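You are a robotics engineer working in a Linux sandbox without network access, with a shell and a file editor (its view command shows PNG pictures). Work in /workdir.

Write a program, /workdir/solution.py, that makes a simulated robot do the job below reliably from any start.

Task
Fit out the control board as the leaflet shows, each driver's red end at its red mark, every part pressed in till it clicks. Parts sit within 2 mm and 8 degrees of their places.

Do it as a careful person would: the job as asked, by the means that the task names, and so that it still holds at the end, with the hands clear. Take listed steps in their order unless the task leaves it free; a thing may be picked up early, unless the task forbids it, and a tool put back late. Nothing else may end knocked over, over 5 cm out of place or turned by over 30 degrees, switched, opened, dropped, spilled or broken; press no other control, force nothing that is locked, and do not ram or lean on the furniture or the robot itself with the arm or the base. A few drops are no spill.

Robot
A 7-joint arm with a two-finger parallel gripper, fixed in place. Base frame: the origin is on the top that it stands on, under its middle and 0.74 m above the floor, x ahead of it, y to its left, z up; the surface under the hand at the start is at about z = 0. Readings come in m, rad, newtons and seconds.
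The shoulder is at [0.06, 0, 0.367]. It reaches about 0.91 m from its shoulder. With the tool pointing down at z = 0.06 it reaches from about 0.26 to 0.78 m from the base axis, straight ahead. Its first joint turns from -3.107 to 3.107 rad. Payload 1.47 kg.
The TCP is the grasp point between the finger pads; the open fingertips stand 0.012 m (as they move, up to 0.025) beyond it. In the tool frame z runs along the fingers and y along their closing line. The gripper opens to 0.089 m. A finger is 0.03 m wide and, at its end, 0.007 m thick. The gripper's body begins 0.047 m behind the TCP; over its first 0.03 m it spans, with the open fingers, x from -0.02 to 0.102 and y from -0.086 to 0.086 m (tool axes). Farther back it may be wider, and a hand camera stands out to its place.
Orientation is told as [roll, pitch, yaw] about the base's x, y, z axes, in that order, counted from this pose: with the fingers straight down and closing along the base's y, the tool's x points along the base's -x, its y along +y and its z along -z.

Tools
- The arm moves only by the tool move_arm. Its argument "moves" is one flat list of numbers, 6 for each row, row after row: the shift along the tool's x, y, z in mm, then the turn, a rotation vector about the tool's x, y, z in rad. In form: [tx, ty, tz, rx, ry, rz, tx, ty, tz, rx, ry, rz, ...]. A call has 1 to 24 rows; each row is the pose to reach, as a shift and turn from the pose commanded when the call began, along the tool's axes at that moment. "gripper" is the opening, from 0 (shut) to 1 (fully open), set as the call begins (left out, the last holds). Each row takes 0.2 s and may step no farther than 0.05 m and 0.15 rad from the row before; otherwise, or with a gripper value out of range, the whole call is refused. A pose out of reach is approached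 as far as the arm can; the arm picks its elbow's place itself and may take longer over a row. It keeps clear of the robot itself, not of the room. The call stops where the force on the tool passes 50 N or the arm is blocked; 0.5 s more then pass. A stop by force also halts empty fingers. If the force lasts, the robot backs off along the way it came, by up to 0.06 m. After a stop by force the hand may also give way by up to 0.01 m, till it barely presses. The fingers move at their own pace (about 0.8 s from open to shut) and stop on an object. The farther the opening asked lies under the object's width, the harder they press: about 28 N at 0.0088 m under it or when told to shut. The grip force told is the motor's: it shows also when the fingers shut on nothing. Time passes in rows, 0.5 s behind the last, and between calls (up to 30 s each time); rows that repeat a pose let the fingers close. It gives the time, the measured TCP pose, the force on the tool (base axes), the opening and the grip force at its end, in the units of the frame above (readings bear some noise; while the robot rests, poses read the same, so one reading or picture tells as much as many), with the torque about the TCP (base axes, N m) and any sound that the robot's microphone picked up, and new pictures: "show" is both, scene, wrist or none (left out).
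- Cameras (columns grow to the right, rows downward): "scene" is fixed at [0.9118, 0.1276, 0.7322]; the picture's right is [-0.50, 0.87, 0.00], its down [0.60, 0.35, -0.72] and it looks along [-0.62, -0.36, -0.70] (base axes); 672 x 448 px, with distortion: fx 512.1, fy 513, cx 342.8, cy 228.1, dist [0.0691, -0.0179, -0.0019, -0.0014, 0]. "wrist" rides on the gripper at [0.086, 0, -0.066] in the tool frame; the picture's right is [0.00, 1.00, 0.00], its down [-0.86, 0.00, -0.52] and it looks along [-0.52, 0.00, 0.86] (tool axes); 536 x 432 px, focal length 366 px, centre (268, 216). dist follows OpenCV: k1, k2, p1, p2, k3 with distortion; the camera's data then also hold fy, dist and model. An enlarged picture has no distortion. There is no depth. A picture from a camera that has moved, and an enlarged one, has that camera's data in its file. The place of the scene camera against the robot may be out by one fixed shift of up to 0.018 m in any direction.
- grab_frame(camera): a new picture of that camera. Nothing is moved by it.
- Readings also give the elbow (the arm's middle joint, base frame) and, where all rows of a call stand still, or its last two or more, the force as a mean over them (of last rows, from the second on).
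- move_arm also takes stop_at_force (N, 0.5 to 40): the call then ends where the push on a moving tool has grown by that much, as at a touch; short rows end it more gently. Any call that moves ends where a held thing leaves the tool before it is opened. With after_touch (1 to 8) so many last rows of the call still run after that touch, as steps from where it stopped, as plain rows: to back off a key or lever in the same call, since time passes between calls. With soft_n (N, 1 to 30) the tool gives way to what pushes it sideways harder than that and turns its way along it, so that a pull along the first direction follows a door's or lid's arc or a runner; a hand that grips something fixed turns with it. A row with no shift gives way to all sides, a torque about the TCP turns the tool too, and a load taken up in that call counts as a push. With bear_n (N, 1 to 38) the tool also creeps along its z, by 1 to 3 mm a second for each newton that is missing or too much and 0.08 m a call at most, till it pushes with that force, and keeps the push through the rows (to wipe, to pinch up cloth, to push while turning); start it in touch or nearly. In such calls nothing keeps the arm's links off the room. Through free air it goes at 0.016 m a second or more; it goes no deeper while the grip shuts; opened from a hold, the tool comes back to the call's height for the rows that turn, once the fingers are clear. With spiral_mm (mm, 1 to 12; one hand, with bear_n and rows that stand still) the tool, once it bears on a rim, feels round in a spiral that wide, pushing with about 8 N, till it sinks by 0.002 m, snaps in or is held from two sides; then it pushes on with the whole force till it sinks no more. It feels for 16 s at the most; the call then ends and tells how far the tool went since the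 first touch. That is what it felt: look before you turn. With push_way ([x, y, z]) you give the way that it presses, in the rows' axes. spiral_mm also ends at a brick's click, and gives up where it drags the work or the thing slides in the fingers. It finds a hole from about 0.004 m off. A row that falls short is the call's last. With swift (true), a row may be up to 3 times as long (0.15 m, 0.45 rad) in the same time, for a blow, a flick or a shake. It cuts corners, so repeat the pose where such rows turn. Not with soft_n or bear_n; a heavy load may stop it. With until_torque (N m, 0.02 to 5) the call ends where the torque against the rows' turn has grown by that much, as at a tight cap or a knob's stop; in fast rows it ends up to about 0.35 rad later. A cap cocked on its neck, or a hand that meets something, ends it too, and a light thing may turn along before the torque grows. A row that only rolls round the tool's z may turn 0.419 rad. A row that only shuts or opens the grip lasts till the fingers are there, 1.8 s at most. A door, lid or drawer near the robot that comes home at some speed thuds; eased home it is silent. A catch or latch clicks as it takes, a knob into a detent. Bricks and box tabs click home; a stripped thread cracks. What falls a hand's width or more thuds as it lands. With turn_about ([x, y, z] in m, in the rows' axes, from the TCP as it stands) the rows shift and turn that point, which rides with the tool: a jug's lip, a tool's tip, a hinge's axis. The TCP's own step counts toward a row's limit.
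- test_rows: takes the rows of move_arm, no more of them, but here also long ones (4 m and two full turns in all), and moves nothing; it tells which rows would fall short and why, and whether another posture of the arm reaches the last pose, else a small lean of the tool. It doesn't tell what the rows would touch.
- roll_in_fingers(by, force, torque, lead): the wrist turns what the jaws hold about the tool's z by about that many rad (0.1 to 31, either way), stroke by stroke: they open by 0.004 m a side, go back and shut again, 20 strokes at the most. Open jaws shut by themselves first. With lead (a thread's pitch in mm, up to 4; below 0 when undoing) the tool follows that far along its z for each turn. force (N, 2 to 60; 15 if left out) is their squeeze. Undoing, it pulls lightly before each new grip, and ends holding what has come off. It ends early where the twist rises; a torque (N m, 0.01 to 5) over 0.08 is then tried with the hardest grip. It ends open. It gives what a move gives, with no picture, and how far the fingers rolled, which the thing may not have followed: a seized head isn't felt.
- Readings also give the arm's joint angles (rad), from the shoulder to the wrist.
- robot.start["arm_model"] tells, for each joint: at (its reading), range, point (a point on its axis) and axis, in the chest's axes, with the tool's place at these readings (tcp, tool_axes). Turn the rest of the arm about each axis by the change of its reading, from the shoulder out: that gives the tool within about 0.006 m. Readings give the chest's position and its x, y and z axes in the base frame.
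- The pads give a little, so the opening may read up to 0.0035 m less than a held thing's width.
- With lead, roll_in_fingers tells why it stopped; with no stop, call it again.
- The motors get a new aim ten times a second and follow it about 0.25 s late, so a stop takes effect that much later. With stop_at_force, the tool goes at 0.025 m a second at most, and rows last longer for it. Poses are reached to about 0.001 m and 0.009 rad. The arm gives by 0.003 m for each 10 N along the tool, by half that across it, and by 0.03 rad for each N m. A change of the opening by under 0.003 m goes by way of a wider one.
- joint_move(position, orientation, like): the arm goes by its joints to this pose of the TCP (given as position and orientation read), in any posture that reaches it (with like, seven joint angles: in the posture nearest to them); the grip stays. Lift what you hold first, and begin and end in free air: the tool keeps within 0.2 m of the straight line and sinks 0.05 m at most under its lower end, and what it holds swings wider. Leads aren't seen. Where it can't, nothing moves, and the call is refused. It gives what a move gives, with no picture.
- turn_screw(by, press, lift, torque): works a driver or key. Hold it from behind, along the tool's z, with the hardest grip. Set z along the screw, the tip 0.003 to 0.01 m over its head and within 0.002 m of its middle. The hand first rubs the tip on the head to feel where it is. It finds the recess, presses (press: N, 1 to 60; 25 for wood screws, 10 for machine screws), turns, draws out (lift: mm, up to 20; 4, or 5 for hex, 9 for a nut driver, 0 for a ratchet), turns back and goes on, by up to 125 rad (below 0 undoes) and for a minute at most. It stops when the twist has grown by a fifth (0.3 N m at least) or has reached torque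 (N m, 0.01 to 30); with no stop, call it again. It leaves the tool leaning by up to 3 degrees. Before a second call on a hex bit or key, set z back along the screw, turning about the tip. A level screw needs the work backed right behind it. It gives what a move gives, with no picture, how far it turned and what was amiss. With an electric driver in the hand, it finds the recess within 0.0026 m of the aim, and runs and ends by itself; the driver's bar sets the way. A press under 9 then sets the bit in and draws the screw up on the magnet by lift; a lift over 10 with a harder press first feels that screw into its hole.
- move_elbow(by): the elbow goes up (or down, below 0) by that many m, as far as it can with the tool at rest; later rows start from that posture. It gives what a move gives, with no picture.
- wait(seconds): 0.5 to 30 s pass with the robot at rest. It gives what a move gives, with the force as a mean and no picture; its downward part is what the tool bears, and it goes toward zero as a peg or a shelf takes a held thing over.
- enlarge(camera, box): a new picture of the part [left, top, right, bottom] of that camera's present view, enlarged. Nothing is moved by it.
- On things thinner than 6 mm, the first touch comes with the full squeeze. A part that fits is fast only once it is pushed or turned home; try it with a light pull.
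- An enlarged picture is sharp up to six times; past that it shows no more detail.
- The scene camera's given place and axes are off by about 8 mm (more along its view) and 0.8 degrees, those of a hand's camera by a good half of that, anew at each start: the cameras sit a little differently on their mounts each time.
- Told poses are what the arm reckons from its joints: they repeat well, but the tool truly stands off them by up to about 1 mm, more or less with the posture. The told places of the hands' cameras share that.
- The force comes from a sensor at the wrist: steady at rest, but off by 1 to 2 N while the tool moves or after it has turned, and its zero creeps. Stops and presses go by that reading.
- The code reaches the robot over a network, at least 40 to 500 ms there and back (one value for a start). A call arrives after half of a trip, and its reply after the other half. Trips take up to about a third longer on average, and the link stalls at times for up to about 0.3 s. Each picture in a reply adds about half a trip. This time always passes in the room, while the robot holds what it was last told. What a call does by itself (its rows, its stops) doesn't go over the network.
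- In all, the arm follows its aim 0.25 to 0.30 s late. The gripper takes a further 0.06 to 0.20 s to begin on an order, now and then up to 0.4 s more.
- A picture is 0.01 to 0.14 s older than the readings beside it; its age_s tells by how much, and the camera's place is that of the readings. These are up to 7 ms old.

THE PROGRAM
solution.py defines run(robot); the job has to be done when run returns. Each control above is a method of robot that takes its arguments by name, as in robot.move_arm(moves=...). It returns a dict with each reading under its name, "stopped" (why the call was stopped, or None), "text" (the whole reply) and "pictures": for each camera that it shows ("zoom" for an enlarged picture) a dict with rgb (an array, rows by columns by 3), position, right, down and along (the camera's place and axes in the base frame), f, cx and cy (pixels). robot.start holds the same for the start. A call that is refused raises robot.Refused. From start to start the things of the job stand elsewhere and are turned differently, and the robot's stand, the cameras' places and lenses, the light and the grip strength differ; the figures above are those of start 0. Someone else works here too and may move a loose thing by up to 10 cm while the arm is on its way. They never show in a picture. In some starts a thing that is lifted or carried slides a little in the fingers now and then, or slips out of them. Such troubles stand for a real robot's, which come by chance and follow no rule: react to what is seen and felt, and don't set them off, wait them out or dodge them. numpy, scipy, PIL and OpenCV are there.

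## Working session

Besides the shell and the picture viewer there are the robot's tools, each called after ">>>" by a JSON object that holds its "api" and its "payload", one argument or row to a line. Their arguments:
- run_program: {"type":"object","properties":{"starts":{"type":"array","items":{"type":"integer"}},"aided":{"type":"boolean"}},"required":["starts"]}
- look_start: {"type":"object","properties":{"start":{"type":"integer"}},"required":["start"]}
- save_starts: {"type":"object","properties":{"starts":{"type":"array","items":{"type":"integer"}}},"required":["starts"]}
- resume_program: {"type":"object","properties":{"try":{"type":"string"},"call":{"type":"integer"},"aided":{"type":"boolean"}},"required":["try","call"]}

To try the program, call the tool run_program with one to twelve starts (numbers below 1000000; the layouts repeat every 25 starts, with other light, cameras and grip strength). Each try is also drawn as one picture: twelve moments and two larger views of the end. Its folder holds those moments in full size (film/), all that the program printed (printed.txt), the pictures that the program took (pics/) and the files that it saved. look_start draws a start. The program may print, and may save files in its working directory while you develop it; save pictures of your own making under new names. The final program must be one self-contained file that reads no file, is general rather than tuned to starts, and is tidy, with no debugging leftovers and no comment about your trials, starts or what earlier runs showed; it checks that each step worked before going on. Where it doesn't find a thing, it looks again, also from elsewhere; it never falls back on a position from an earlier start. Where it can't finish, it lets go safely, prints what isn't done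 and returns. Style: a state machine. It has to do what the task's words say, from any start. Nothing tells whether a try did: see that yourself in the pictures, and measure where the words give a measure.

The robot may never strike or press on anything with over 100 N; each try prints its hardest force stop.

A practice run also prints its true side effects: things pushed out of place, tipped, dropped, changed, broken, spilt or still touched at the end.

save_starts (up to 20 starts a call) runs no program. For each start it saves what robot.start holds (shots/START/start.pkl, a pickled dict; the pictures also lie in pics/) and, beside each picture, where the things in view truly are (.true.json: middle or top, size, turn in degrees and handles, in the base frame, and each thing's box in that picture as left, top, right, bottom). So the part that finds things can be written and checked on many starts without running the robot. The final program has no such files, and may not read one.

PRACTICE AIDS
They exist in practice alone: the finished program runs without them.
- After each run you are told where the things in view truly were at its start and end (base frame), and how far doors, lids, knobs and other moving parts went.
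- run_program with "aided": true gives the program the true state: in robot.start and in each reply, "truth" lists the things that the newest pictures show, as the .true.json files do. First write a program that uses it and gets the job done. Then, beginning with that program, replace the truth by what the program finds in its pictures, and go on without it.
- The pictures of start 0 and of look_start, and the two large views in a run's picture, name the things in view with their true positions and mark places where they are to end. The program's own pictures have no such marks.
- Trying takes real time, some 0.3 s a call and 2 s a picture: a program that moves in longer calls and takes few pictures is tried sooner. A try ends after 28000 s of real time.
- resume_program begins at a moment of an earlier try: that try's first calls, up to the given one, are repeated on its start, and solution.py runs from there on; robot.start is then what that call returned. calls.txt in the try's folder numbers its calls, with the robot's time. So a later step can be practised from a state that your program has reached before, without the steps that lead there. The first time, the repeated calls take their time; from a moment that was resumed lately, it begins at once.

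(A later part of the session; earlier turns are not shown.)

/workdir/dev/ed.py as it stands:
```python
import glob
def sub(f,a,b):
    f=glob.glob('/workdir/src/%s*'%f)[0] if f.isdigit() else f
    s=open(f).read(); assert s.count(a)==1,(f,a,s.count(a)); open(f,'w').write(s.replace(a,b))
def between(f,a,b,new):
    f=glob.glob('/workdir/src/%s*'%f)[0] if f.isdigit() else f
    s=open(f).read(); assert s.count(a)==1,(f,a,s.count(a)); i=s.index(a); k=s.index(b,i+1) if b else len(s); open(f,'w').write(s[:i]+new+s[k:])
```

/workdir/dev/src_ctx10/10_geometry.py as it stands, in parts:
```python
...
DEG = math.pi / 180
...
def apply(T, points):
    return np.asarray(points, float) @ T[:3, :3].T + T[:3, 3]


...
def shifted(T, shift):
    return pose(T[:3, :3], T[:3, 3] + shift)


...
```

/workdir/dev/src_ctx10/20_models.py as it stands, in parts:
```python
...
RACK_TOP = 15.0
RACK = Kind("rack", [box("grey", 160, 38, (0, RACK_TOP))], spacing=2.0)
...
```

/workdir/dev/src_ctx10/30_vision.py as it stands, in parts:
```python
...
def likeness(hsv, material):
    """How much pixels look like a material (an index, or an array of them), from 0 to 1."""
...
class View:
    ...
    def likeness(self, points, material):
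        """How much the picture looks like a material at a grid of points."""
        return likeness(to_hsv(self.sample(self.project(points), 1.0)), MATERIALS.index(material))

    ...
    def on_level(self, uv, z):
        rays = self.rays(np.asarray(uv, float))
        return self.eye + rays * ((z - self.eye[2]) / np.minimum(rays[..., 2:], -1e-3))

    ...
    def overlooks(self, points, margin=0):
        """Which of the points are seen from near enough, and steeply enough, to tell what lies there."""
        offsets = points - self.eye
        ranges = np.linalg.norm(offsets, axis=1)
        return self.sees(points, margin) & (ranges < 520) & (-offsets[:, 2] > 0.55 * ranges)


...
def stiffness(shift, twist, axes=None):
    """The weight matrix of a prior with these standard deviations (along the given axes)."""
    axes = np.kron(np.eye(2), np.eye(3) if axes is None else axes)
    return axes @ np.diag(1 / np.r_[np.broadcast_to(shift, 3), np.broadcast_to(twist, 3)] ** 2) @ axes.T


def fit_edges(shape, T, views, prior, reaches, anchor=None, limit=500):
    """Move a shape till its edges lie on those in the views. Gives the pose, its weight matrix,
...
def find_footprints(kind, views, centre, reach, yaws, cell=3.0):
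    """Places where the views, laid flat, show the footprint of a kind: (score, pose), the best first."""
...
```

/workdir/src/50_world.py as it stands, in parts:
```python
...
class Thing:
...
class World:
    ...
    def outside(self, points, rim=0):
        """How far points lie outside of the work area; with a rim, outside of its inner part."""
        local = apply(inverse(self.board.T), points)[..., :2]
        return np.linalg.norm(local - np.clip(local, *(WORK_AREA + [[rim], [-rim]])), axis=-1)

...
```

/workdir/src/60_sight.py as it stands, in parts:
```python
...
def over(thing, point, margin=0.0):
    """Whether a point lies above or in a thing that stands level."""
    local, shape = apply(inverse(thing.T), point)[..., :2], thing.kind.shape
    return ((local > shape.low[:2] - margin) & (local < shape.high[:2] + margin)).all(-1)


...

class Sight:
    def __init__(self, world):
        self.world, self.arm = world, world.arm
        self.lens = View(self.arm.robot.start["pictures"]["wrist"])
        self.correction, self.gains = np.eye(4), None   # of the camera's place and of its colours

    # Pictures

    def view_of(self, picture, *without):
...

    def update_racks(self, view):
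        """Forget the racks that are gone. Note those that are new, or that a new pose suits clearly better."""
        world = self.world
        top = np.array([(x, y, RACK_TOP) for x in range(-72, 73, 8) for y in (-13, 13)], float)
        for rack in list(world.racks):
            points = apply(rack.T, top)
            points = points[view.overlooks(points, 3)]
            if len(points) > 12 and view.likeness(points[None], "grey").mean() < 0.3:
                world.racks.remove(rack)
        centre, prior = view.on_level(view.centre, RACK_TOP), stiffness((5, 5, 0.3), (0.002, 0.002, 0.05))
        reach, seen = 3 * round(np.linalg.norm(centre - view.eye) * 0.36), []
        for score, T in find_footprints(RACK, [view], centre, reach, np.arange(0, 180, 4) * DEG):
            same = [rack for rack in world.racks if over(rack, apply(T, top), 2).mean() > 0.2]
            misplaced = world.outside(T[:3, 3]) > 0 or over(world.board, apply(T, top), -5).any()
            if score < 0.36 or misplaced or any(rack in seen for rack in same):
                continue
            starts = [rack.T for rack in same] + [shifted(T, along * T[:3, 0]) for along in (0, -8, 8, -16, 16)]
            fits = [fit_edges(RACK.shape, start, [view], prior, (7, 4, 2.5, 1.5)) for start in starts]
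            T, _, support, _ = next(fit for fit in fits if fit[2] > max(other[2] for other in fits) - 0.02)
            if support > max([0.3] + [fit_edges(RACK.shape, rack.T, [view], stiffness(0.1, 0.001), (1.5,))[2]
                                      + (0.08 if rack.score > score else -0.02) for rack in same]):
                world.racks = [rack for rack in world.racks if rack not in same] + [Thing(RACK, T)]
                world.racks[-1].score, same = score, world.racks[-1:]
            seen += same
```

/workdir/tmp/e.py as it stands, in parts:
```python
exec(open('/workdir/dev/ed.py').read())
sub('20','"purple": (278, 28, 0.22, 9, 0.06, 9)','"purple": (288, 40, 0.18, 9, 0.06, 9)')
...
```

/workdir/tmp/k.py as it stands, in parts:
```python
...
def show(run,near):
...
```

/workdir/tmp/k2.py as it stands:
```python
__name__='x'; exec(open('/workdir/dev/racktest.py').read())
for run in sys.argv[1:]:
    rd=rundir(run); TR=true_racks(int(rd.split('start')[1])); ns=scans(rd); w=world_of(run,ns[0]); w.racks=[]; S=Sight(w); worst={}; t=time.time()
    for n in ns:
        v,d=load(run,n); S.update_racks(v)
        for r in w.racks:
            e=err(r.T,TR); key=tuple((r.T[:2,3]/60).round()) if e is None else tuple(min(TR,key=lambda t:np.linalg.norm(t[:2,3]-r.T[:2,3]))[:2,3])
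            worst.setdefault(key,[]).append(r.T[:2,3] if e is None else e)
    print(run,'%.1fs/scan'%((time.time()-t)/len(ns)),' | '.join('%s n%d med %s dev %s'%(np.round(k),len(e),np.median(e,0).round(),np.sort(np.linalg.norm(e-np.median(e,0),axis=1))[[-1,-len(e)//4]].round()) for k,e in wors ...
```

View /workdir/tmp/a.png

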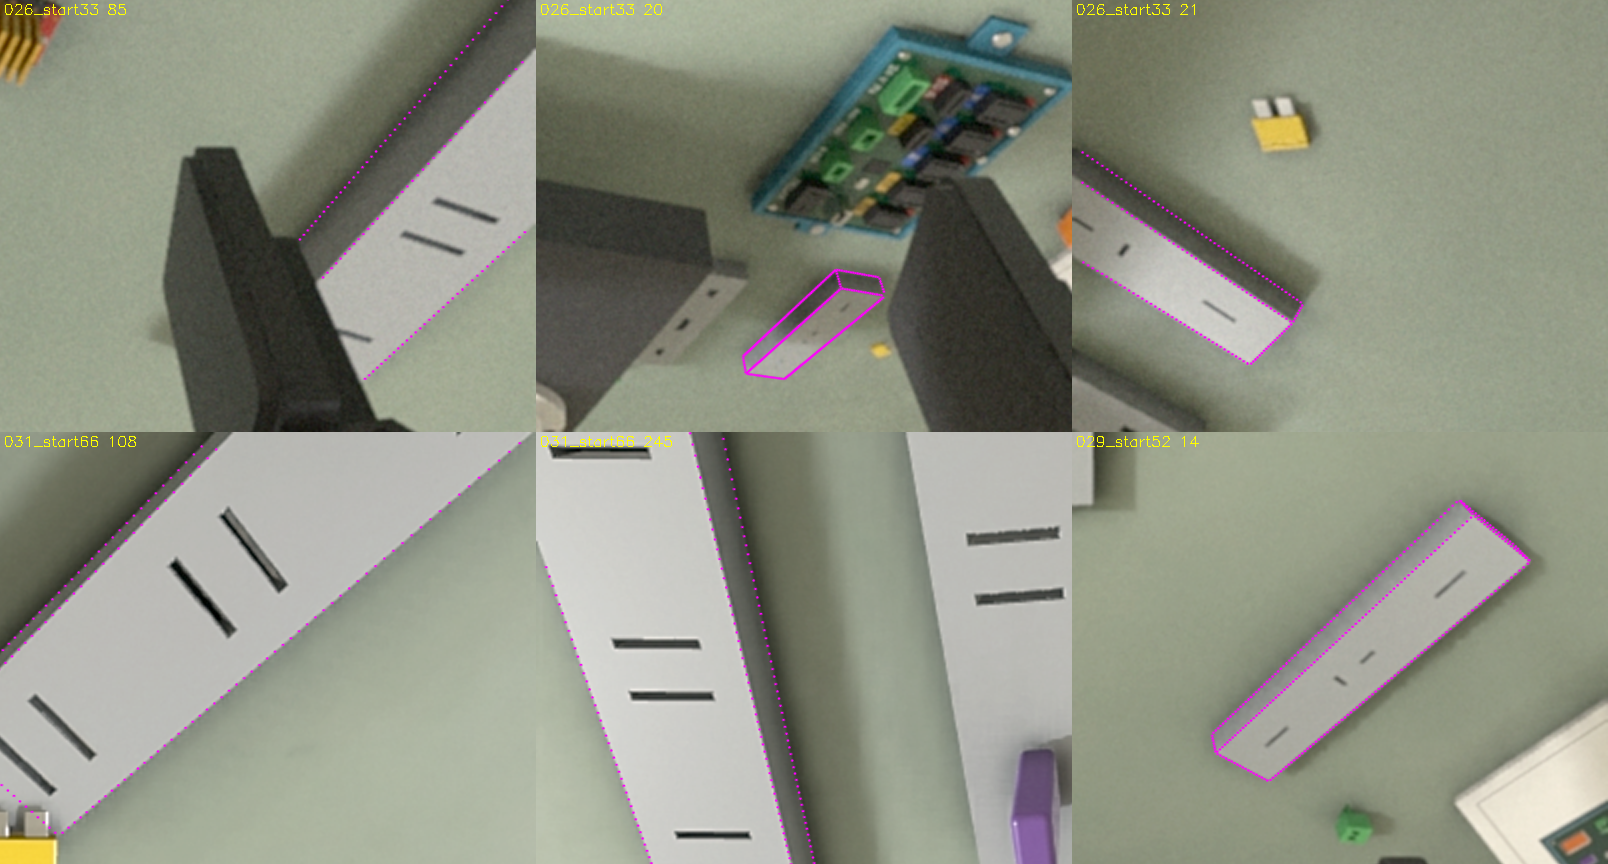

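```bash
cd /workdir && export OMP_NUM_THREADS=1 OPENBLAS_NUM_THREADS=1 && python3 - <<'E'
exec(open('/workdir/dev/ed.py').read())
between('60','    def update_racks(self',None,'''    def update_racks(self, view):
        """Forget the racks that are gone, and fit those that show. Unless a rack has been moved, its clearest
        and its latest picture so far take part."""
        world, seen = self.world, []
        top = np.array([(x, y, RACK_TOP) for x in range(-72, 73, 8) for y in (-13, 13)], float)
        for rack in list(world.racks):
            points = apply(rack.T, top)
            points = points[view.overlooks(points, 3)]
            if len(points) > 12 and view.likeness(points[None], "grey").mean() < 0.3:
                world.racks.remove(rack)
        centre = view.on_level(view.centre, RACK_TOP)
        reach = 3 * round(np.linalg.norm(centre - view.eye) * 0.36)
        for score, T in find_footprints(RACK, [view], centre, reach, np.arange(0, 180, 4) * DEG):
            same = [rack for rack in world.racks if over(rack, apply(T, top), 2).mean() > 0.2]
            misplaced = world.outside(T[:3, 3]) > 0 or over(world.board, apply(T, top), -5).any()
            if score < 0.36 or misplaced or any(rack in seen for rack in same):
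                continue
            starts, scores = [shifted(T, along * T[:3, 0]) for along in (0, -8, 8, -16, 16)], {view: score}
            T, support = fit_rack(starts, [view])
            for known in same[:1]:
                steadier, agreement = fit_rack([known.T, T, *starts], [*known.scores, view])
                if agreement > support - 0.2:
                    clearest = max(known.scores, key=known.scores.get)
                    T, support, scores[clearest] = steadier, agreement, known.scores[clearest]
            if support > 0.3:
                seen.append(Thing(RACK, T))
                seen[-1].scores = scores
                world.racks = [rack for rack in world.racks if rack not in same] + seen[-1:]
''')
sub('60','''class Sight:''','''def fit_rack(starts, views):
    """The pose of a rack that suits the views best, and its support. Of near equals, that from the earliest start."""
    prior = stiffness((5, 5, 0.3), (0.002, 0.002, 0.05))
    fits = [fit_edges(RACK.shape, T, views, prior, (7, 4, 2.5, 1.5), limit=250)[::2] for T in starts]
    return next((T, support) for T, support in fits if support > max(other for _, other in fits) - 0.01)


class Sight:''')
E
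(python3 tmp/k2.py 031_start61 029_start52 031_start46 026_start30 > tmp/o1.txt &); python3 tmp/k2.py 026_start25 029_start54 026_start33 031_start66 031_start71 029_start41; sleep 25; cat tmp/o1.txt
```

```text
026_start25 0.6s/scan [ 534. -345.] n26 med [1. 0.] dev [0. 0.] | [ 9. -2.] n26 med [ 560. -101.] dev [0. 0.] | [  95. -340.] n25 med [0. 0.] dev [0. 0.] | [  85. -230.] n25 med [0. 0.] dev [0. 0.]
029_start54 0.6s/scan [569. 315.] n27 med [1. 0.] dev [0. 0.] | [610. 185.] n27 med [1. 1.] dev [1. 0.] | [ 5. -2.] n26 med [ 307. -103.] dev [1. 0.] | [ 4. -1.] n26 med [223. -32.] dev [1. 0.]
026_start33 0.4s/scan [230. 475.] n27 med [-3.  1.] dev [1. 0.] | [415. 368.] n27 med [-3.  0.] dev [1. 1.] | [ 6. -0.] n26 med [332.   4.] dev [13. 13.] | [ 4. -0.] n26 med [232. -12.] dev [1. 0.]
031_start66 0.5s/scan [8. 1.] n27 med [490.  84.] dev [0. 0.] | [7. 2.] n27 med [414. 127.] dev [0. 0.] | [ 166. -315.] n26 med [-0.  0.] dev [1. 0.] | [ 1. -4.] n26 med [  82. -244.] dev [0. 0.]
031_start71 0.4s/scan [286. -32.] n35 med [-0. -0.] dev [1. 0.] | [ 9. -8.] n35 med [ 539. -452.] dev [1. 0.] | [12. -5.] n34 med [ 702. -293.] dev [0. 0.] | [363.  83.] n33 med [-0. -1.] dev [0. 0.]
029_start41 0.4s/scan [7. 2.] n34 med [414. 125.] dev [0. 0.] | [8. 1.] n34 med [489.  83.] dev [0. 0.] | [ 166. -315.] n33 med [0. 0.] dev [1. 0.] | [ 1. -4.] n33 med [  81. -245.] dev [0. 0.]
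031_start61 0.7s/scan [ 527. -343.] n62 med [-0. -0.] dev [4. 0.] | [4. 1.] n61 med [243.  67.] dev [1. 0.] | [3. 0.] n61 med [180.   3.] dev [1. 1.] | [ 597. -258.] n60 med [0. 0.] dev [1. 1.] | [12. -3.] n55 med [ 729. -178.] dev [0. 0.]
029_start52 0.4s/scan [216. -32.] n34 med [-0. -1.] dev [1. 0.] | [368.  -6.] n34 med [ 0. -1.] dev [1. 1.] | [ 7. -7.] n34 med [ 445. -407.] dev [3. 1.] | [ 633. -294.] n34 med [-1.  0.] dev [36.  0.]
031_start46 0.4s/scan [286. -32.] n44 med [ 0. -0.] dev [1. 0.] | [12. -5.] n43 med [ 703. -294.] dev [0. 0.] | [363.  83.] n42 med [ 0. -1.] dev [0. 0.] | [ 9. -8.] n41 med [ 539. -454.] dev [1. 0.]
026_start30 0.3s/scan [ 180. -225.] n37 med [-3. -0.] dev [6. 6.] | [ 290. -235.] n37 med [-1. -0.] dev [3. 1.] | [ 180. -715.] n36 med [-0.  0.] dev [0. 0.] | [  5. -12.] n36 med [ 290. -705.] dev [0. 0.]
```

```bash
cd /workdir; ls; wc -l src/*.py; cat build.sh; cat dev/sum.sh; ls runs | tail -20
```

```text
__pycache__
build.sh
dev
pics
runs
shots
solution.py
src
start0
tmp
   207 src/10_geometry.py
   240 src/20_models.py
   359 src/30_vision.py
   162 src/40_arm.py
   148 src/50_world.py
   409 src/60_sight.py
   359 src/70_plan.py
   487 src/80_job.py
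  2371 total
#!/bin/bash
# usage: build.sh [extra dev file appended]
cat src/*.py $1 > solution.py; python3 -m py_compile solution.py && wc -l solution.py
#!/bin/bash
# one line per start
for d in /workdir/runs/$1_start*; do f=$d/log.txt; echo "$(basename $d) click $(grep -c '^ *[0-9]* CLICK' $f) seated $(grep -c 'SEATED.*True' $f) unsure $(grep -c 'SEATED.*False' $f) |" $(grep -o "== [A-Z_]*" $f | grep "FEEL\|REPLAN\|RAKE\|PLUCK\|LAY_DOWN\|LOOK_FOR\|SEARCH\|MAKE_OUT\|GIVE_UP\|REVIEW\|RECOVER" | sort | uniq -c | awk '{printf "%s:%s ",tolower($3),$1}') "bad $(grep -c BAD $f) exc $(grep -c EXC $f) thud $(grep -c thud $f)"; done
027_start39
027_start40
028_start40
029_start41
029_start44
029_start46
029_start49
029_start52
029_start54
029_start58
029_start62
030_start0
031_start46
031_start56
031_start61
031_start66
031_start67
031_start69
031_start71
031_start74
```

```bash
cd /workdir; cat src/50_world.py
```

```text
# ----------------------------------------------------------------------------
# What is known of the bench, and moving through it.
# ----------------------------------------------------------------------------

TALL, LOW = 280.0, 42.0   # nothing on the bench is higher than the first, no loose thing higher than the second
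MARGIN = 12.0             # the room that is kept on the way; half of it will do where there is no other
SWEEPS = np.array([700, 700, 500, 500, 250, 250, 110])   # how far, at most, one rad of each joint moves the hand


class Thing:
    def __init__(self, kind, T):
        self.kind, self.T = kind, T

    @property
    def middle(self):
        return apply(self.T, self.kind.shape.middle)


class World:
    def __init__(self, arm):
        self.arm, self.stand = arm, Thing(STAND, np.eye(4))
        self.board = self.leaflet = None
        self.racks, self.loose, self.strays = [], [], []
        self.seated = {}       # socket: part
        self.held = None       # a part; its grip is its pose in the tool's frame, its play the doubt along y
        self.random = np.random.default_rng(0)
        self.unknown = TALL    # below this height there may be things that have not been seen

    def things(self, *without):
        every = [self.stand, self.board, self.leaflet, *self.racks, *self.loose, *self.strays, *self.seated.values()]
        return [t for t in every if t is not None and t not in without]

    def obstacles(self, *without, floor=0.0):
        solids = [t.kind.solid.at(t.T) for t in self.things(*without)]
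        solids.append(Solid.of([box("none", 4000, 4000, (-100, floor))], 0.3))
        if self.board:
            solids.append(FENCE.solid.at(self.board.T))
        return Solid.joined(solids)

    def outside(self, points, rim=0):
        """How far points lie outside of the work area; with a rim, outside of its inner part."""
        local = apply(inverse(self.board.T), points)[..., :2]
        return np.linalg.norm(local - np.clip(local, *(WORK_AREA + [[rim], [-rim]])), axis=-1)

    def seats(self, socket):
        """The poses that a part may have in a socket."""
        return [self.board.T @ socket.seat @ flat_pose(0, 0, yaw) for yaw in (0, math.pi)[:1 + socket.kind.symmetric]]

    def hand(self):
        """The hand as it is now, with what it holds."""
        solids = [hand(round(self.arm.opening)).solid]
        return Solid.joined(solids + ([self.held.kind.solid.at(self.held.grip)] if self.held else []))

    def arm_clearance(self, joints, obstacles):
        middles, radii = self.arm.kinematics.balls(joints)
        return (obstacles.distances(middles).min(2) - radii).min(1)

    def postures(self, poses, obstacles):
        """Joint angles for the poses and how awkward they are; infinitely so where the arm has no room."""
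        joints, awkward = self.arm.kinematics.inverse(poses)
        return joints, np.where(self.arm_clearance(joints, obstacles) > 5, awkward, np.inf)

    def room(self, joints, moving, obstacles):
        """The room that the arm and the hand have in each of the postures."""
        poses = self.arm.kinematics.forward(joints)[0]
        return np.minimum(moving.clearance(poses, obstacles, 15.0), self.arm_clearance(joints, obstacles))

    def passable(self, start, end, moving, obstacles, margin):
        """Whether there is room on the way from one posture to another; less will do near the ends."""
        joints = np.linspace(start, end, min(int(np.abs(end - start) @ SWEEPS / margin) + 3, 160))
        room, places = self.room(joints, moving, obstacles), self.arm.kinematics.forward(joints)[0][:, :3, 3]
        way = np.r_[0, np.linalg.norm(np.diff(places, axis=0), axis=1).cumsum()]
        return (room > np.minimum(margin, np.minimum(room[0] + 0.1 * way, room[-1] + 0.1 * (way[-1] - way))) - 1).all()

    def aloft(self, joints):
        """This posture, and postures ever higher above it and nearer to the middle of the arm's reach."""
        kinematics, found = self.arm.kinematics, [joints]
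        T = kinematics.forward(joints[None])[0][0]
        radial = (T[:3, 3] - kinematics.points[0]) * [1, 1, 0]
        inward = unit(radial) * np.clip(np.linalg.norm(radial), 330, 500) - radial
        upright, top = rotvec(aligning(T[:3, 2], -EZ)), max(380 - T[2, 3], 190)
        for rise, share, alike in ((40, 0, True), (90, 0, True), (90, 0.3, True), (top, 0.2, True), (180, 0.6, True),
                                   (top, 1, True), (180, 0.6, False), (top, 1, False)):
            goal = nudged(T, np.r_[rise * EZ + share * inward, share * upright])
            (higher,), (awkward,) = kinematics.inverse(goal[None], near=found[-1] if alike else None)
            if np.isfinite(awkward):
                found.append(higher)
        return found

    def along_line(self, start, end):
        """Postures between two others in which the tool is a little above the straight line."""
        kinematics = self.arm.kinematics
        first, last = kinematics.forward(np.array([start, end]))[0][:, :3, 3]
        count = int(np.abs(end - start) @ SWEEPS / 250) + 3
        blends = np.tile(np.linspace(start, end, count)[1:-1], (3, 1))
        goals = kinematics.forward(blends)[0]
        goals[:, :3, 3] = np.concatenate([np.linspace(first, last, count)[1:-1] + rise * EZ for rise in (8, 25, 55)])
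        joints, awkward = kinematics.inverse(goals, near=blends)
        return joints[np.isfinite(awkward)]

    def best_way(self, stops, moving, obstacles, margin):
        """The best free way from the first stop to the second, by any of the others; None if none is found.
        With a part in the hand, short and low legs are liked, so that it does not fall far if it slips."""
        stops = np.concatenate([stops[:2], stops[2:][self.room(stops[2:], moving, obstacles) > margin - 4]])
        spans, heights = np.abs(stops[:, None] - stops) @ SWEEPS, self.arm.kinematics.forward(stops)[0][:, 2, 3]
        costs = 150 + spans * (1 + bool(self.held) * (spans / 1600 + (heights[:, None] + heights) / 200))
        free = functools.lru_cache(maxsize=None)(lambda a, b: self.passable(stops[a], stops[b], moving, obstacles, margin))
        for _ in range(150):
            onward, a, way = dijkstra(costs, indices=1, return_predecessors=True)[1], 0, []
            while onward[a] >= 0 and free(a, onward[a]):
                a = onward[a]
                way.append(stops[a])
            if onward[a] < 0:
                return way or None
            costs[onward[a], a] = np.inf
        return None

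    def route(self, end):
        """A free way to a posture, as a list of postures; None if there is none."""
        start, moving, obstacles = self.arm.joints, self.hand(), self.obstacles(floor=self.unknown)
        if not self.held and self.passable(start, end, moving, obstacles, MARGIN):
            return [end]
        high = np.array([start, end, *self.aloft(start)[1:], *self.aloft(end)[1:]])
        every = np.concatenate([high, self.along_line(start, end)])
        strewn = np.clip(self.random.normal(self.random.choice(every, 40), 0.15), *self.arm.kinematics.limits)
        for stops, share in ((every, 1), (high, 1), (high, 0.5), (np.concatenate([every, strewn]), 0.5)):
            if way := self.best_way(stops, moving, obstacles, share * MARGIN):
                return way
        return None

    def travel(self, goal, joints):
        """Take the tool to a pose, in the given posture. Tells whether a way was found."""
        way = self.route(joints)
        return way is not None and all(self.swing(q, goal if q is way[-1] else None) for q in way)

    def swing(self, joints, goal=None, splits=2):
        arm = self.arm
        self.check_hold()
        if arm.swing(arm.kinematics.forward(joints[None])[0][0] if goal is None else goal, joints):
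            return True
        return splits > 0 and self.swing((arm.joints + joints) / 2, None, splits - 1) and self.swing(joints, goal, splits - 1)

    def check_hold(self):
        if self.held and self.arm.stopped:
            self.arm.rest()
        if self.held and not self.arm.laden:
            raise Trouble("the part has slipped out of the fingers")
```

```bash
cd /workdir; cat src/60_sight.py
```

```text
# ----------------------------------------------------------------------------
# Looking: finding the board, the leaflet, the racks and the parts.
# ----------------------------------------------------------------------------

# Colours that parts are spotted by, and the colours on the board that may pass for them.
FAMILIES, LOOKALIKES = ([[MATERIALS.index(m) for m in names.split()] for names in group] for group in (
    ("blue", "gold yellow orange", "red", "green", "purple"), ("blue teal", "yellow red", "red", "green", "blue")))
PINCHED = (0.02, 0.05, 0.02)   # how far a held part may turn about the tool's axes
ANYHOW = Rotation.random(900, random_state=0).as_matrix()
CLOSE_VIEWS = [(170, 0, 0.0), (170, -15, 0.3), (170, 20, 0.5), (230, 0, 0.6), (230, -20, 0.8), (230, 31, 1.0),
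               (230, 50, 1.2), (320, -20, 1.6), (320, 0, 1.6), (320, 45, 1.8)]   # distance, pitch in degrees, cost
SIDE_VIEWS = [(190, -15, 0.0), (250, -15, 0.4), (190, 0, 0.8), (320, -20, 1.2), (250, 15, 2.0)]
WIDE_VIEWS = [(330, 15, 0.0), (330, 0, 0.2), (330, 31, 0.3), (400, -15, 0.8)]


def viewpoint(target, distance, pitch, azimuth):
    """The pose of the tool in which its camera looks straight at a point."""
    R = turn(EZ * azimuth) @ turn(EY * pitch * DEG) @ FINGERS_DOWN
    return pose(R, target - R @ apply(CAMERA, (0, 0, distance)))


def over(thing, point, margin=0.0):
    """Whether a point lies above or in a thing that stands level."""
    local, shape = apply(inverse(thing.T), point)[..., :2], thing.kind.shape
    return ((local > shape.low[:2] - margin) & (local < shape.high[:2] + margin)).all(-1)


def paint(mask, view, thing, boxes):
    for corners in apply(thing.T, thing.kind.shape.corners[boxes]):
        if ((corners - view.eye) @ view.T[:3, 2]).min() > 20:
            cv2.fillConvexPoly(mask, cv2.convexHull(view.project(corners).round().astype(np.int32)), 1)


def fit_rack(starts, views):
    """The pose of a rack that suits the views best, and its support. Of near equals, that from the earliest start."""
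    prior = stiffness((5, 5, 0.3), (0.002, 0.002, 0.05))
    fits = [fit_edges(RACK.shape, T, views, prior, (7, 4, 2.5, 1.5), limit=250)[::2] for T in starts]
    return next((T, support) for T, support in fits if support > max(other for _, other in fits) - 0.01)


class Sight:
    def __init__(self, world):
        self.world, self.arm = world, world.arm
        self.lens = View(self.arm.robot.start["pictures"]["wrist"])
        self.correction, self.gains = np.eye(4), None   # of the camera's place and of its colours

    # Pictures

    def view_of(self, picture, *without):
        gains = TABLE_COLOUR * 255 / np.median(picture["rgb"], axis=(0, 1)) if self.gains is None else self.gains
        view = View(picture, self.correction, gains)
        self.arm.tool = view.tool   # the camera's place is told more steadily than the tool's
        view.hiding = self.world.things(*without) + [Thing(hand(round(self.arm.opening - 1.5)), view.tool)]
        held = self.world.held
        if held and held not in without:
            view.hiding.append(Thing(held.kind, view.tool @ held.grip))
        return view

    def snap(self):
        """A whole picture. Only the hand, the stand and the leaflet count as hiding things."""
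        world = self.world
        small = [t for t in world.things() if t not in (world.stand, world.leaflet)]
        return self.view_of(self.arm.robot.grab_frame(camera="wrist")["pictures"]["wrist"], *small)

    def zoom(self, point, size, *without):
        """An enlarged picture of what lies round a point, size mm across."""
        lens = self.lens
        lens.T = self.arm.tool @ CAMERA @ self.correction
        whole = np.array([lens.width, lens.height])
        extent = whole * np.clip(size * lens.scale_at(point) / lens.height, 1 / 6, 1)
        corner = np.clip(lens.project(point) - extent / 2, 0, whole - extent)
        reply = self.arm.robot.enlarge(camera="wrist", box=[round(x) for x in (*corner, *(corner + extent))])
        return self.view_of(reply["pictures"]["zoom"], *without)

    def close_up(self, part, T):
        return self.zoom(apply(T, part.kind.shape.middle), 2 * part.kind.shape.radius + 8, part)

    def refit(self, part, T, view=None, twist=0.02, play=2.0):
        """Fit a part closely, near a pose that it should have. The play is that along the closing line."""
        view = view or self.close_up(part, T)
        firm, slack = (stiffness((shift, min(shift, play), shift), twist, view.tool[:3, :3]) for shift in (1.0, 2.0))
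        rough = fit_edges(part.kind.shape, T, [view], firm, (2.0, 1.2))[0]
        matches = [Match(part.kind, start, view, slack, (0.8, 0.5, 0.35, 0.3), limit=900) for start in (rough, T)]
        return max(matches, key=lambda m: m.found)   # in glare the rough fit may stray from a pose that was right

    def measure_grip(self):
        """Find how the held part sits between the fingers, where it may have slid. Tells whether it was made out."""
        part = self.world.held
        view = self.close_up(part, self.arm.tool @ part.grip)

        def slid(shift):
            return self.refit(part, view.tool @ shifted(part.grip, shift), view, PINCHED, part.play)

        match = slid(np.zeros(3))
        for distance, enough in ((2.5, 0.8), (5.0, 0.7)):
            if match.support < enough:
                other = max((slid(turn(EY * angle) @ (distance * EZ)) for angle in np.arange(8) * math.pi / 4),
                            key=lambda m: m.found)
                match = other if other.found > 1.15 * match.found and other.support > match.support + 0.1 else match
        if match.support > 0.55:
            part.grip = inverse(view.tool) @ match.T
        if match.support > 0.8:
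            part.play = 0.02   # from one finger toward the other it cannot slide
        return match.support > 0.55

    def is_home(self, T, seat):
        """Whether a part is seen to be in a seat. Its distance from the camera is less certain than its bearing."""
        miss, ray = difference(T, seat), unit(seat[:3, 3] - apply(self.arm.tool, CAMERA[:3, 3]))
        return np.linalg.norm(np.cross(miss[:3], ray)) < 2 and abs(miss[:3] @ ray) < 5 and np.linalg.norm(miss[3:]) < 8 * DEG

    def board_from_here(self, socket):
        """The board's pose as the camera has it from where it is now."""
        board = self.world.board
        T, centre, prior = board.T, apply(board.T, socket.seat[:3, 3]), stiffness(1.5, 0.008)
        views = [self.zoom(centre, size, board) for size in (95, 42)]
        T = fit_edges(BOARD.shape, T, views[:1], prior, (2.5, 1.5, 0.8), limit=1500)[0]
        T, _, support, _ = fit_edges(BOARD.shape, T, views, prior, (0.6, 0.4, 0.3), board.T, 3000)
        return T if support > 0.45 else board.T

    # Where to look from

    def rate_viewpoints(self, poses):
        """Postures for the poses, and what it costs to go there."""
        obstacles = self.world.obstacles(floor=self.world.unknown)
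        joints, cost = self.world.postures(poses, obstacles)
        cost += 0.08 * np.abs(joints - self.arm.joints).sum(1)
        return joints, np.where(self.world.hand().clearance(poses, obstacles, 15.0) > 12, cost, np.inf)

    def look_at(self, point, views=CLOSE_VIEWS, azimuth=None, shun=(), without=()):
        """Point the camera at a point, from the wanted side or at least not from a shunned one."""
        options = list(itertools.product(views, np.arange(16) * math.pi / 8))
        poses = np.array([viewpoint(point, distance, pitch, a) for (distance, pitch, _), a in options])
        joints, cost = self.rate_viewpoints(poses)
        targets, hiders = point + 9 * np.array([EX, -EX, EY, -EY, -0.5 * EZ]), self.world.things(*without)
        for k in np.flatnonzero(np.isfinite(cost)):
            eye, ((_, _, extra), a) = apply(poses[k], CAMERA[:3, 3]), options[k]
            cost[k] += extra + 4 * np.mean(first_hit(hiders, eye, targets - eye)[0] < 0.97)
            cost[k] += 0 if azimuth is None else 2 * abs(wrap(a - azimuth))
            cost[k] += sum(3 * max(1 - np.linalg.norm(unit(eye - point) - unit(other - point)) / 0.7, 0) for other in shun)
        return any(np.isfinite(cost[k]) and self.world.travel(poses[k], joints[k]) for k in np.argsort(cost)[:8])

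    # The fixed things

    def find_board(self):
        start = self.arm.robot.start["pictures"]["scene"]
        scene = View(start, gains=TABLE_COLOUR.mean() * 255 / np.median(start["rgb"]))
        scene.hiding = [self.world.stand]
        yaws, axis = np.arange(0, 180, 5) * DEG, self.arm.kinematics.points[0] * [1, 1, 0]
        guesses = [T[:3, 3] for _, T in find_footprints(BOARD, [scene], axis, 700, yaws, 4.0)[:2]]
        ahead = heading(self.arm.tool[:3, 3] - axis)
        guesses += [axis + turn(EZ * (ahead + a)) @ (380 * EX) for a in (0, 0.7, -0.7)]
        for guess in guesses:
            if not self.look_at(guess, [(450, 31, 0), (450, 15, 0.3)]):
                continue
            view = self.snap()
            score, T = find_footprints(BOARD, [view], guess, 360, yaws)[0]
            if score > 0.3:
                self.balance(view, T)
                view = self.zoom(T[:3, 3], 190)
                patch, prior = Patch(view, T[:3, 3], 125, 1.0), stiffness(4, (0.02, 0.02, 0.06))
                fits = [fit_edges(BOARD.shape, T @ pose(turn(EZ * a)), [view], prior, (5, 3, 2, 1)) for a in (0, math.pi)]
                T, _, support, _ = max(fits, key=lambda fit: patch.compare(BOARD.shape, fit[0], BOARD.colours)[0])
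                if support > 0.4:
                    self.world.board = Thing(BOARD, flat_pose(*view.on_level(view.project(T[:3, 3]), 0)[:2], heading(T[:3, 0])))
                    return True
        return False

    def balance(self, view, board):
        """Set the colours by the bare table round the board."""
        points = np.array([(x, y, 0) for x in range(-200, 201, 8) for y in range(-160, 161, 8)
                           if abs(x) > 115 or abs(y) > 70], float)
        points = apply(board, points)
        colours = view.sample(view.project(points[view.sees(points)])[None], 1.5)[0] / view.gains
        brightness = colours.sum(1)
        tint = np.median(colours / brightness[:, None], axis=0)
        self.gains = TABLE_COLOUR / (tint * np.percentile(brightness, 70))

    def find_leaflet(self):
        world, views = self.world, []
        board = world.board.T
        yaws = heading(board[:3, 0]) + np.arange(-40, 41, 2) * DEG
        for x in (0, -140, 140, -280, 280):
            if not self.look_at(apply(board, (x, 150, 0)), [(520, 20, 0), (520, 0, 0.2), (460, 31, 0.4)],
                                azimuth=heading(-board[:3, 1])):
                continue
            views.append(self.snap())
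            score, T = find_footprints(LEAFLET, views, apply(board, (0, 180, 0)), 480, yaws, 4.0)[0]
            prior = stiffness((10, 10, 0.5), (0.003, 0.003, 0.05))
            T, weight, *_ = fit_edges(LEAFLET.shape, centred_leaflet(T @ LEAFLET_LEAN, views), views, prior, (10, 6, 4, 3))
            if score > 0.45 and np.linalg.inv(weight)[:2, :2].trace() < 9:
                world.leaflet, world.unknown = Thing(LEAFLET, T), LOW
                return True
        return False

    def calibrate(self):
        """Look at the board from all round, and work out where it is and how the camera sits."""
        board, sightings = self.world.board, []
        guess = board.T

        def misfit(x):
            correction, T = nudged(np.eye(4), x[:6]), nudged(guess, x[6:])
            return np.concatenate([root @ difference(told @ correction @ seen, T) for told, seen, root in sightings]
                                  + [x[:3] / 4, x[3:6] / 0.012, [T[2, 3] / 0.5], T[2, :2] / 0.002])

        for distance, pitch, azimuth in ((250, 20, 0), (220, 0, 1.5), (220, -15, 0), (220, 0, -1.5), (220, 38, 3.14),
                                         (220, -10, 2.4)):
            if not self.look_at(board.middle, [(distance, pitch, 0), (distance + 60, 15, 1)],
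                                heading(-guess[:3, 1]) + azimuth, without=[board]):
                continue
            view = self.zoom(board.middle, 170, board)
            T = Patch(view, board.middle, 160, 1.0).slide(BOARD.shape, board.T, BOARD.colours)[1]
            T, weight, support, _ = fit_edges(BOARD.shape, T, [view], stiffness(5, 0.02), (3, 2, 1.5, 1, 0.7, 0.5), limit=900)
            if support > 0.62:
                spread = np.linalg.inv(weight) + np.linalg.inv(stiffness(0.3, 0.001))
                sightings.append((view.told, inverse(view.T) @ T, np.linalg.cholesky(np.linalg.inv(spread)).T))
                x = least_squares(misfit, np.zeros(12), x_scale=[1, 1, 1, 0.01, 0.01, 0.01] * 2, loss="soft_l1", f_scale=3).x
                self.correction, board.T = nudged(np.eye(4), x[:6]), nudged(guess, x[6:])
        return len(sightings) >= 3

    # The loose things

    def survey(self, distance, finished, first=None):
        """Look over the work area, always where most is still unseen, till all is seen or it is finished."""
        world = self.world
        (x0, y0), (x1, y1) = WORK_AREA
        cells, targets = (apply(world.board.T, [(x, y, 8) for x in np.arange(x0 + rim, x1 - rim + 1, step)
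                                                for y in np.arange(y0 + rim, y1 - rim + 1, step)])
                          for rim, step in ((0, 25), (75, 100)))
        cells = cells[Solid.joined([t.kind.solid.at(t.T) for t in (world.stand, world.leaflet)]).distances(cells).min(1) > 0]
        poses = np.array([viewpoint(target, distance, pitch, a) for target in targets for pitch in (-10, 20, 45)
                          for a in (np.arange(6) + distance / 100) * math.pi / 3])
        joints, cost = self.rate_viewpoints(poses)
        poses, joints, cost = (x[np.isfinite(cost)] for x in (poses, joints, cost))
        covers = np.array([self.coverage(T, cells) for T in poses])
        worth = np.ones(len(cells)) if first is None else 1 + 30 / (1 + (np.linalg.norm(cells - first, axis=1) / 100) ** 4)
        while not finished():
            gain = covers @ worth
            best = np.argmax(gain / (2 + cost + 0.1 * np.abs(joints - self.arm.joints).sum(1)))
            if gain[best] < 3:
                return
            if world.travel(poses[best], joints[best]):
                self.scan()
                worth[covers[best]] = 0
            covers[best] = False

    def coverage(self, tool, cells):
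        """The cells that a picture from this pose shows well."""
        lens, world = self.lens, self.world
        lens.T, lens.hiding = tool @ CAMERA, [world.stand, world.leaflet, Thing(hand(round(self.arm.opening)), tool)]
        return lens.overlooks(cells, 25)

    def scan(self, focus=None):
        """Bring what is known of the things in view up to date. Those near the focus are looked at anew.
        Gives the parts that were recognised."""
        world, view = self.world, self.snap()
        self.update_racks(view)
        hsv = to_hsv(view.image(0.8))
        vivid = hsv[..., 1] * hsv[..., 2] > 0.06
        colours = [vivid & (np.max([likeness(hsv, m) for m in family], axis=0) > 0.5) for family in FAMILIES]
        anew = []
        for part in list(world.loose):
            if view.overlooks(part.middle + 14 * np.array([EX, -EX, EY, -EY]), 3).all():
                if not self.still_there(view, hsv, part):
                    world.loose.remove(part)
                elif focus is not None and np.linalg.norm(part.middle - focus) < (70 if part.range > 260 else 12):
                    world.loose.remove(part)
                    anew.append(part)
        world.strays = [s for s in world.strays if not view.overlooks(s.middle[None], 25)[0]]
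        found, tried = [], np.zeros(hsv.shape[:2], bool)
        while blob := self.next_blob(view, hsv, colours, tried):
            pixels, whole = blob
            tried[pixels[:, 1], pixels[:, 0]] = True
            (x, y), size, angle = cv2.minAreaRect(view.on_level(pixels, 12)[:, :2].astype(np.float32))
            ours = max(size) < 70 and world.outside(np.array([x, y, 0])) < 60
            shares = {m: likeness(hsv[pixels[:, 1], pixels[:, 0]], m).mean() for family in FAMILIES for m in family}
            kinds = [k for k in PART_KINDS if shares[k.colours[0]] > 0.25 or max(shares[c] for c in k.colours) > 0.5]
            part = self.identify(view, pixels.mean(0), kinds) if ours and whole else None
            if part:
                world.loose = [p for p in world.loose if np.linalg.norm(p.middle - part.middle) > 9] + [part]
                found.append(part)
            elif whole or not ours:
                stray = Kind("stray", [box("none", *np.add(size, 2), (0, min(max(size) + 5, 32)))], spacing=100.0)
                stray.kinds = kinds if ours else []
                world.strays.append(Thing(stray, flat_pose(x, y, angle * DEG)))
        for old in anew:   # on ground of its own colour a part may not stand out
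            if all(np.linalg.norm(old.middle - t.middle) > 14 for t in found + world.strays):
                if part := self.identify(view, view.project(old.middle), [old.kind]):
                    world.loose.append(part)
                    found.append(part)
        world.strays = [s for s in world.strays if all(np.linalg.norm(s.middle - p.middle) > 16 for p in world.loose)]
        return [p for p in found if p in world.loose]

    def still_there(self, view, hsv, part):
        """Whether a picture shows the part's colours where they should be, or else cannot show them."""
        mask = np.zeros((view.height, view.width), np.uint8)
        paint(mask, view, part, np.s_[:])
        x, y = np.argwhere(mask)[:, ::-1].T
        rays = view.rays(np.c_[x, y])
        depth, material = first_hit([part], view.eye, rays)
        weight = np.where(COLOURED[material], 1.0, 0.3) * (np.isfinite(depth) & (material != MATERIALS.index("metal")))
        shown = weight * (first_hit(self.world.things(part), view.eye, rays)[0] > 0.97 * depth)
        return shown.sum() <= 0.4 * weight.sum() or np.average(likeness(hsv[y, x], material), weights=shown) > 0.18

    def next_blob(self, view, hsv, colours, tried):
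        """The largest patch of a part's colour that no known thing accounts for: its pixels, and
        whether the picture shows all of it."""
        world, best, most = self.world, None, 22.0
        known, board = np.zeros((2, view.height, view.width), np.uint8)
        for part in world.loose + list(world.seated.values()):
            paint(known, view, part, np.s_[:])
        paint(board, view, world.board, [0])
        bare = (board > 0) & (likeness(hsv, MATERIALS.index("pcb")) > 0.3)
        if bare.sum() > 2000:   # a green plug is told from the bare board by being brighter
            bare &= hsv[..., 2] < max(1.65 * np.median(hsv[bare][:, 2]), 0.32)
        margin = np.ones((2 * round(2 + 900 / max(view.eye[2], 100)) + 1,) * 2, np.uint8)
        for lookalikes, mask in zip(LOOKALIKES, colours):
            explained = known.copy()
            paint(explained, view, world.board, np.isin(BOARD.shape.material, lookalikes))
            explained = bare | (cv2.dilate(explained, margin) > 0)
            mask = cv2.morphologyEx((mask & ~explained & ~tried).astype(np.uint8), cv2.MORPH_CLOSE, np.ones((3, 3), np.uint8))
            count, labels, stats, centres = cv2.connectedComponentsWithStats(mask)
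            points = view.on_level(centres, 12)
            for k in np.flatnonzero(stats[1:, 4] > 14) + 1:
                area = stats[k, 4] / view.scale_at(points[k]) ** 2
                if area > most and view.overlooks(points[k][None])[0]:
                    pixels = np.argwhere((labels == k) & ~tried)[:, ::-1]
                    if len(pixels) > 14:
                        best, most = (pixels, view.shows(pixels, 3).all()), area
        return best

    def identify(self, wide, pixel, kinds):
        """The part that shows at a pixel of a whole picture, if it is of one of the kinds."""
        world = self.world
        if not kinds:
            return None
        raised = any(over(t, wide.on_level(pixel, 20), 3) for t in world.racks + [world.board])
        middles = {k: wide.on_level(pixel, 30 if k is STICK else 22 if raised else 9) for k in kinds}
        view = self.zoom(wide.on_level(pixel, 15), 58, *world.strays, *world.racks)
        matches = [recognise(k, view, middles[k], [turn(EZ * yaw) @ T[:3, :3] for T, _ in k.rests
                                                   for yaw in np.arange(24) * 15 * DEG]) for k in kinds]
        matches.sort(key=lambda m: -m.merit)
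        best = self.settle(matches[0], view)
        if not best.sure and (best is matches[0] or best.support < 0.7):
            best = matches[0]
            for kind in [m.kind for m in matches]:
                if not best.sure:
                    best = max(best, recognise(kind, view, middles[kind], ANYHOW, 6), key=lambda m: m.merit)
            best = self.settle(best, view)
        fixed = Solid.joined([TABLE, BOARD.solid.at(world.board.T)]).with_berth(0)
        body = Solid.of(best.kind.shape.boxes[:1]).clearance(best.T[None], fixed)[0]
        if not best.good or body < -0.025 * np.linalg.norm(best.T[:3, 3] - view.eye):
            return None
        part = Thing(best.kind, best.T)
        part.match, part.range = best, np.linalg.norm(part.middle - view.eye)
        return part

    def settle(self, match, view):
        """Set a match down on what bears it, if it lies as a part at rest does."""
        kind, racks, view, settled = match.kind, self.world.racks, copy.copy(view), []
        view.hiding = view.hiding + racks
        prior = stiffness((1.5, 1.5, 0.25), (0.004, 0.004, 0.1))
        for seen in [match.T @ twin for twin in kind.twins[:1 if match.sure else None]]:
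            middle = apply(seen, kind.shape.middle)
            rest = max((T for T, _ in kind.rests), key=lambda T: T[2, :3] @ seen[2, :3])
            R = seen[:3, :3] @ aligning(rest[2, :3], seen[2, :3])
            T, ray = pose(R, middle - R @ kind.shape.middle), middle - view.eye
            levels = [] if any(over(rack, middle, -3) for rack in racks) or over(self.world.board, middle, -24) else [0.0]
            if any(over(rack, middle, 4) for rack in racks):
                levels += [RACK_TOP] + [RACK_TOP - kind.foot] * bool(rest[2, 2] > 0.99)
            doubt = 1 if match.sure else 2
            for drop in kind.lowest(T) - np.array(levels):
                if abs(drop) < doubt * (3.5 + 0.025 * np.linalg.norm(ray)) and rest[2, :3] @ seen[2, :3] > math.cos(doubt * 9 * DEG):
                    rough = fit_edges(kind.outline, shifted(T, -drop * ray / ray[2]), [view], prior, (2.5, 1.2)[:2 * doubt - 2])[0]
                    settled.append(Match(kind, rough, view, prior, (0.8, 0.5, 0.35)))
        level = max(settled, key=lambda m: m.merit, default=match)
        if settled and not level.sure:
            beside = [shifted(level.T, turn(EZ * angle) @ EX) for angle in np.arange(6) * math.pi / 3]
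            level = max([level] + [Match(kind, T, view, prior, (0.6, 0.5, 0.35)) for T in beside], key=lambda m: m.merit)
        return level if level.quality > match.quality - 0.05 and level.support > match.support - 0.12 else match

    def update_racks(self, view):
        """Forget the racks that are gone, and fit those that show. Unless a rack has been moved, its clearest
        and its latest picture so far take part."""
        world, seen = self.world, []
        top = np.array([(x, y, RACK_TOP) for x in range(-72, 73, 8) for y in (-13, 13)], float)
        for rack in list(world.racks):
            points = apply(rack.T, top)
            points = points[view.overlooks(points, 3)]
            if len(points) > 12 and view.likeness(points[None], "grey").mean() < 0.3:
                world.racks.remove(rack)
        centre = view.on_level(view.centre, RACK_TOP)
        reach = 3 * round(np.linalg.norm(centre - view.eye) * 0.36)
        for score, T in find_footprints(RACK, [view], centre, reach, np.arange(0, 180, 4) * DEG):
            same = [rack for rack in world.racks if over(rack, apply(T, top), 2).mean() > 0.2]
            misplaced = world.outside(T[:3, 3]) > 0 or over(world.board, apply(T, top), -5).any()
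            if score < 0.36 or misplaced or any(rack in seen for rack in same):
                continue
            starts, scores = [shifted(T, along * T[:3, 0]) for along in (0, -8, 8, -16, 16)], {view: score}
            T, support = fit_rack(starts, [view])
            for known in same[:1]:
                steadier, agreement = fit_rack([known.T, T, *starts], [*known.scores, view])
                if agreement > support - 0.2:
                    clearest = max(known.scores, key=known.scores.get)
                    T, support, scores[clearest] = steadier, agreement, known.scores[clearest]
            if support > 0.3:
                seen.append(Thing(RACK, T))
                seen[-1].scores = scores
                world.racks = [rack for rack in world.racks if rack not in same] + seen[-1:]
```

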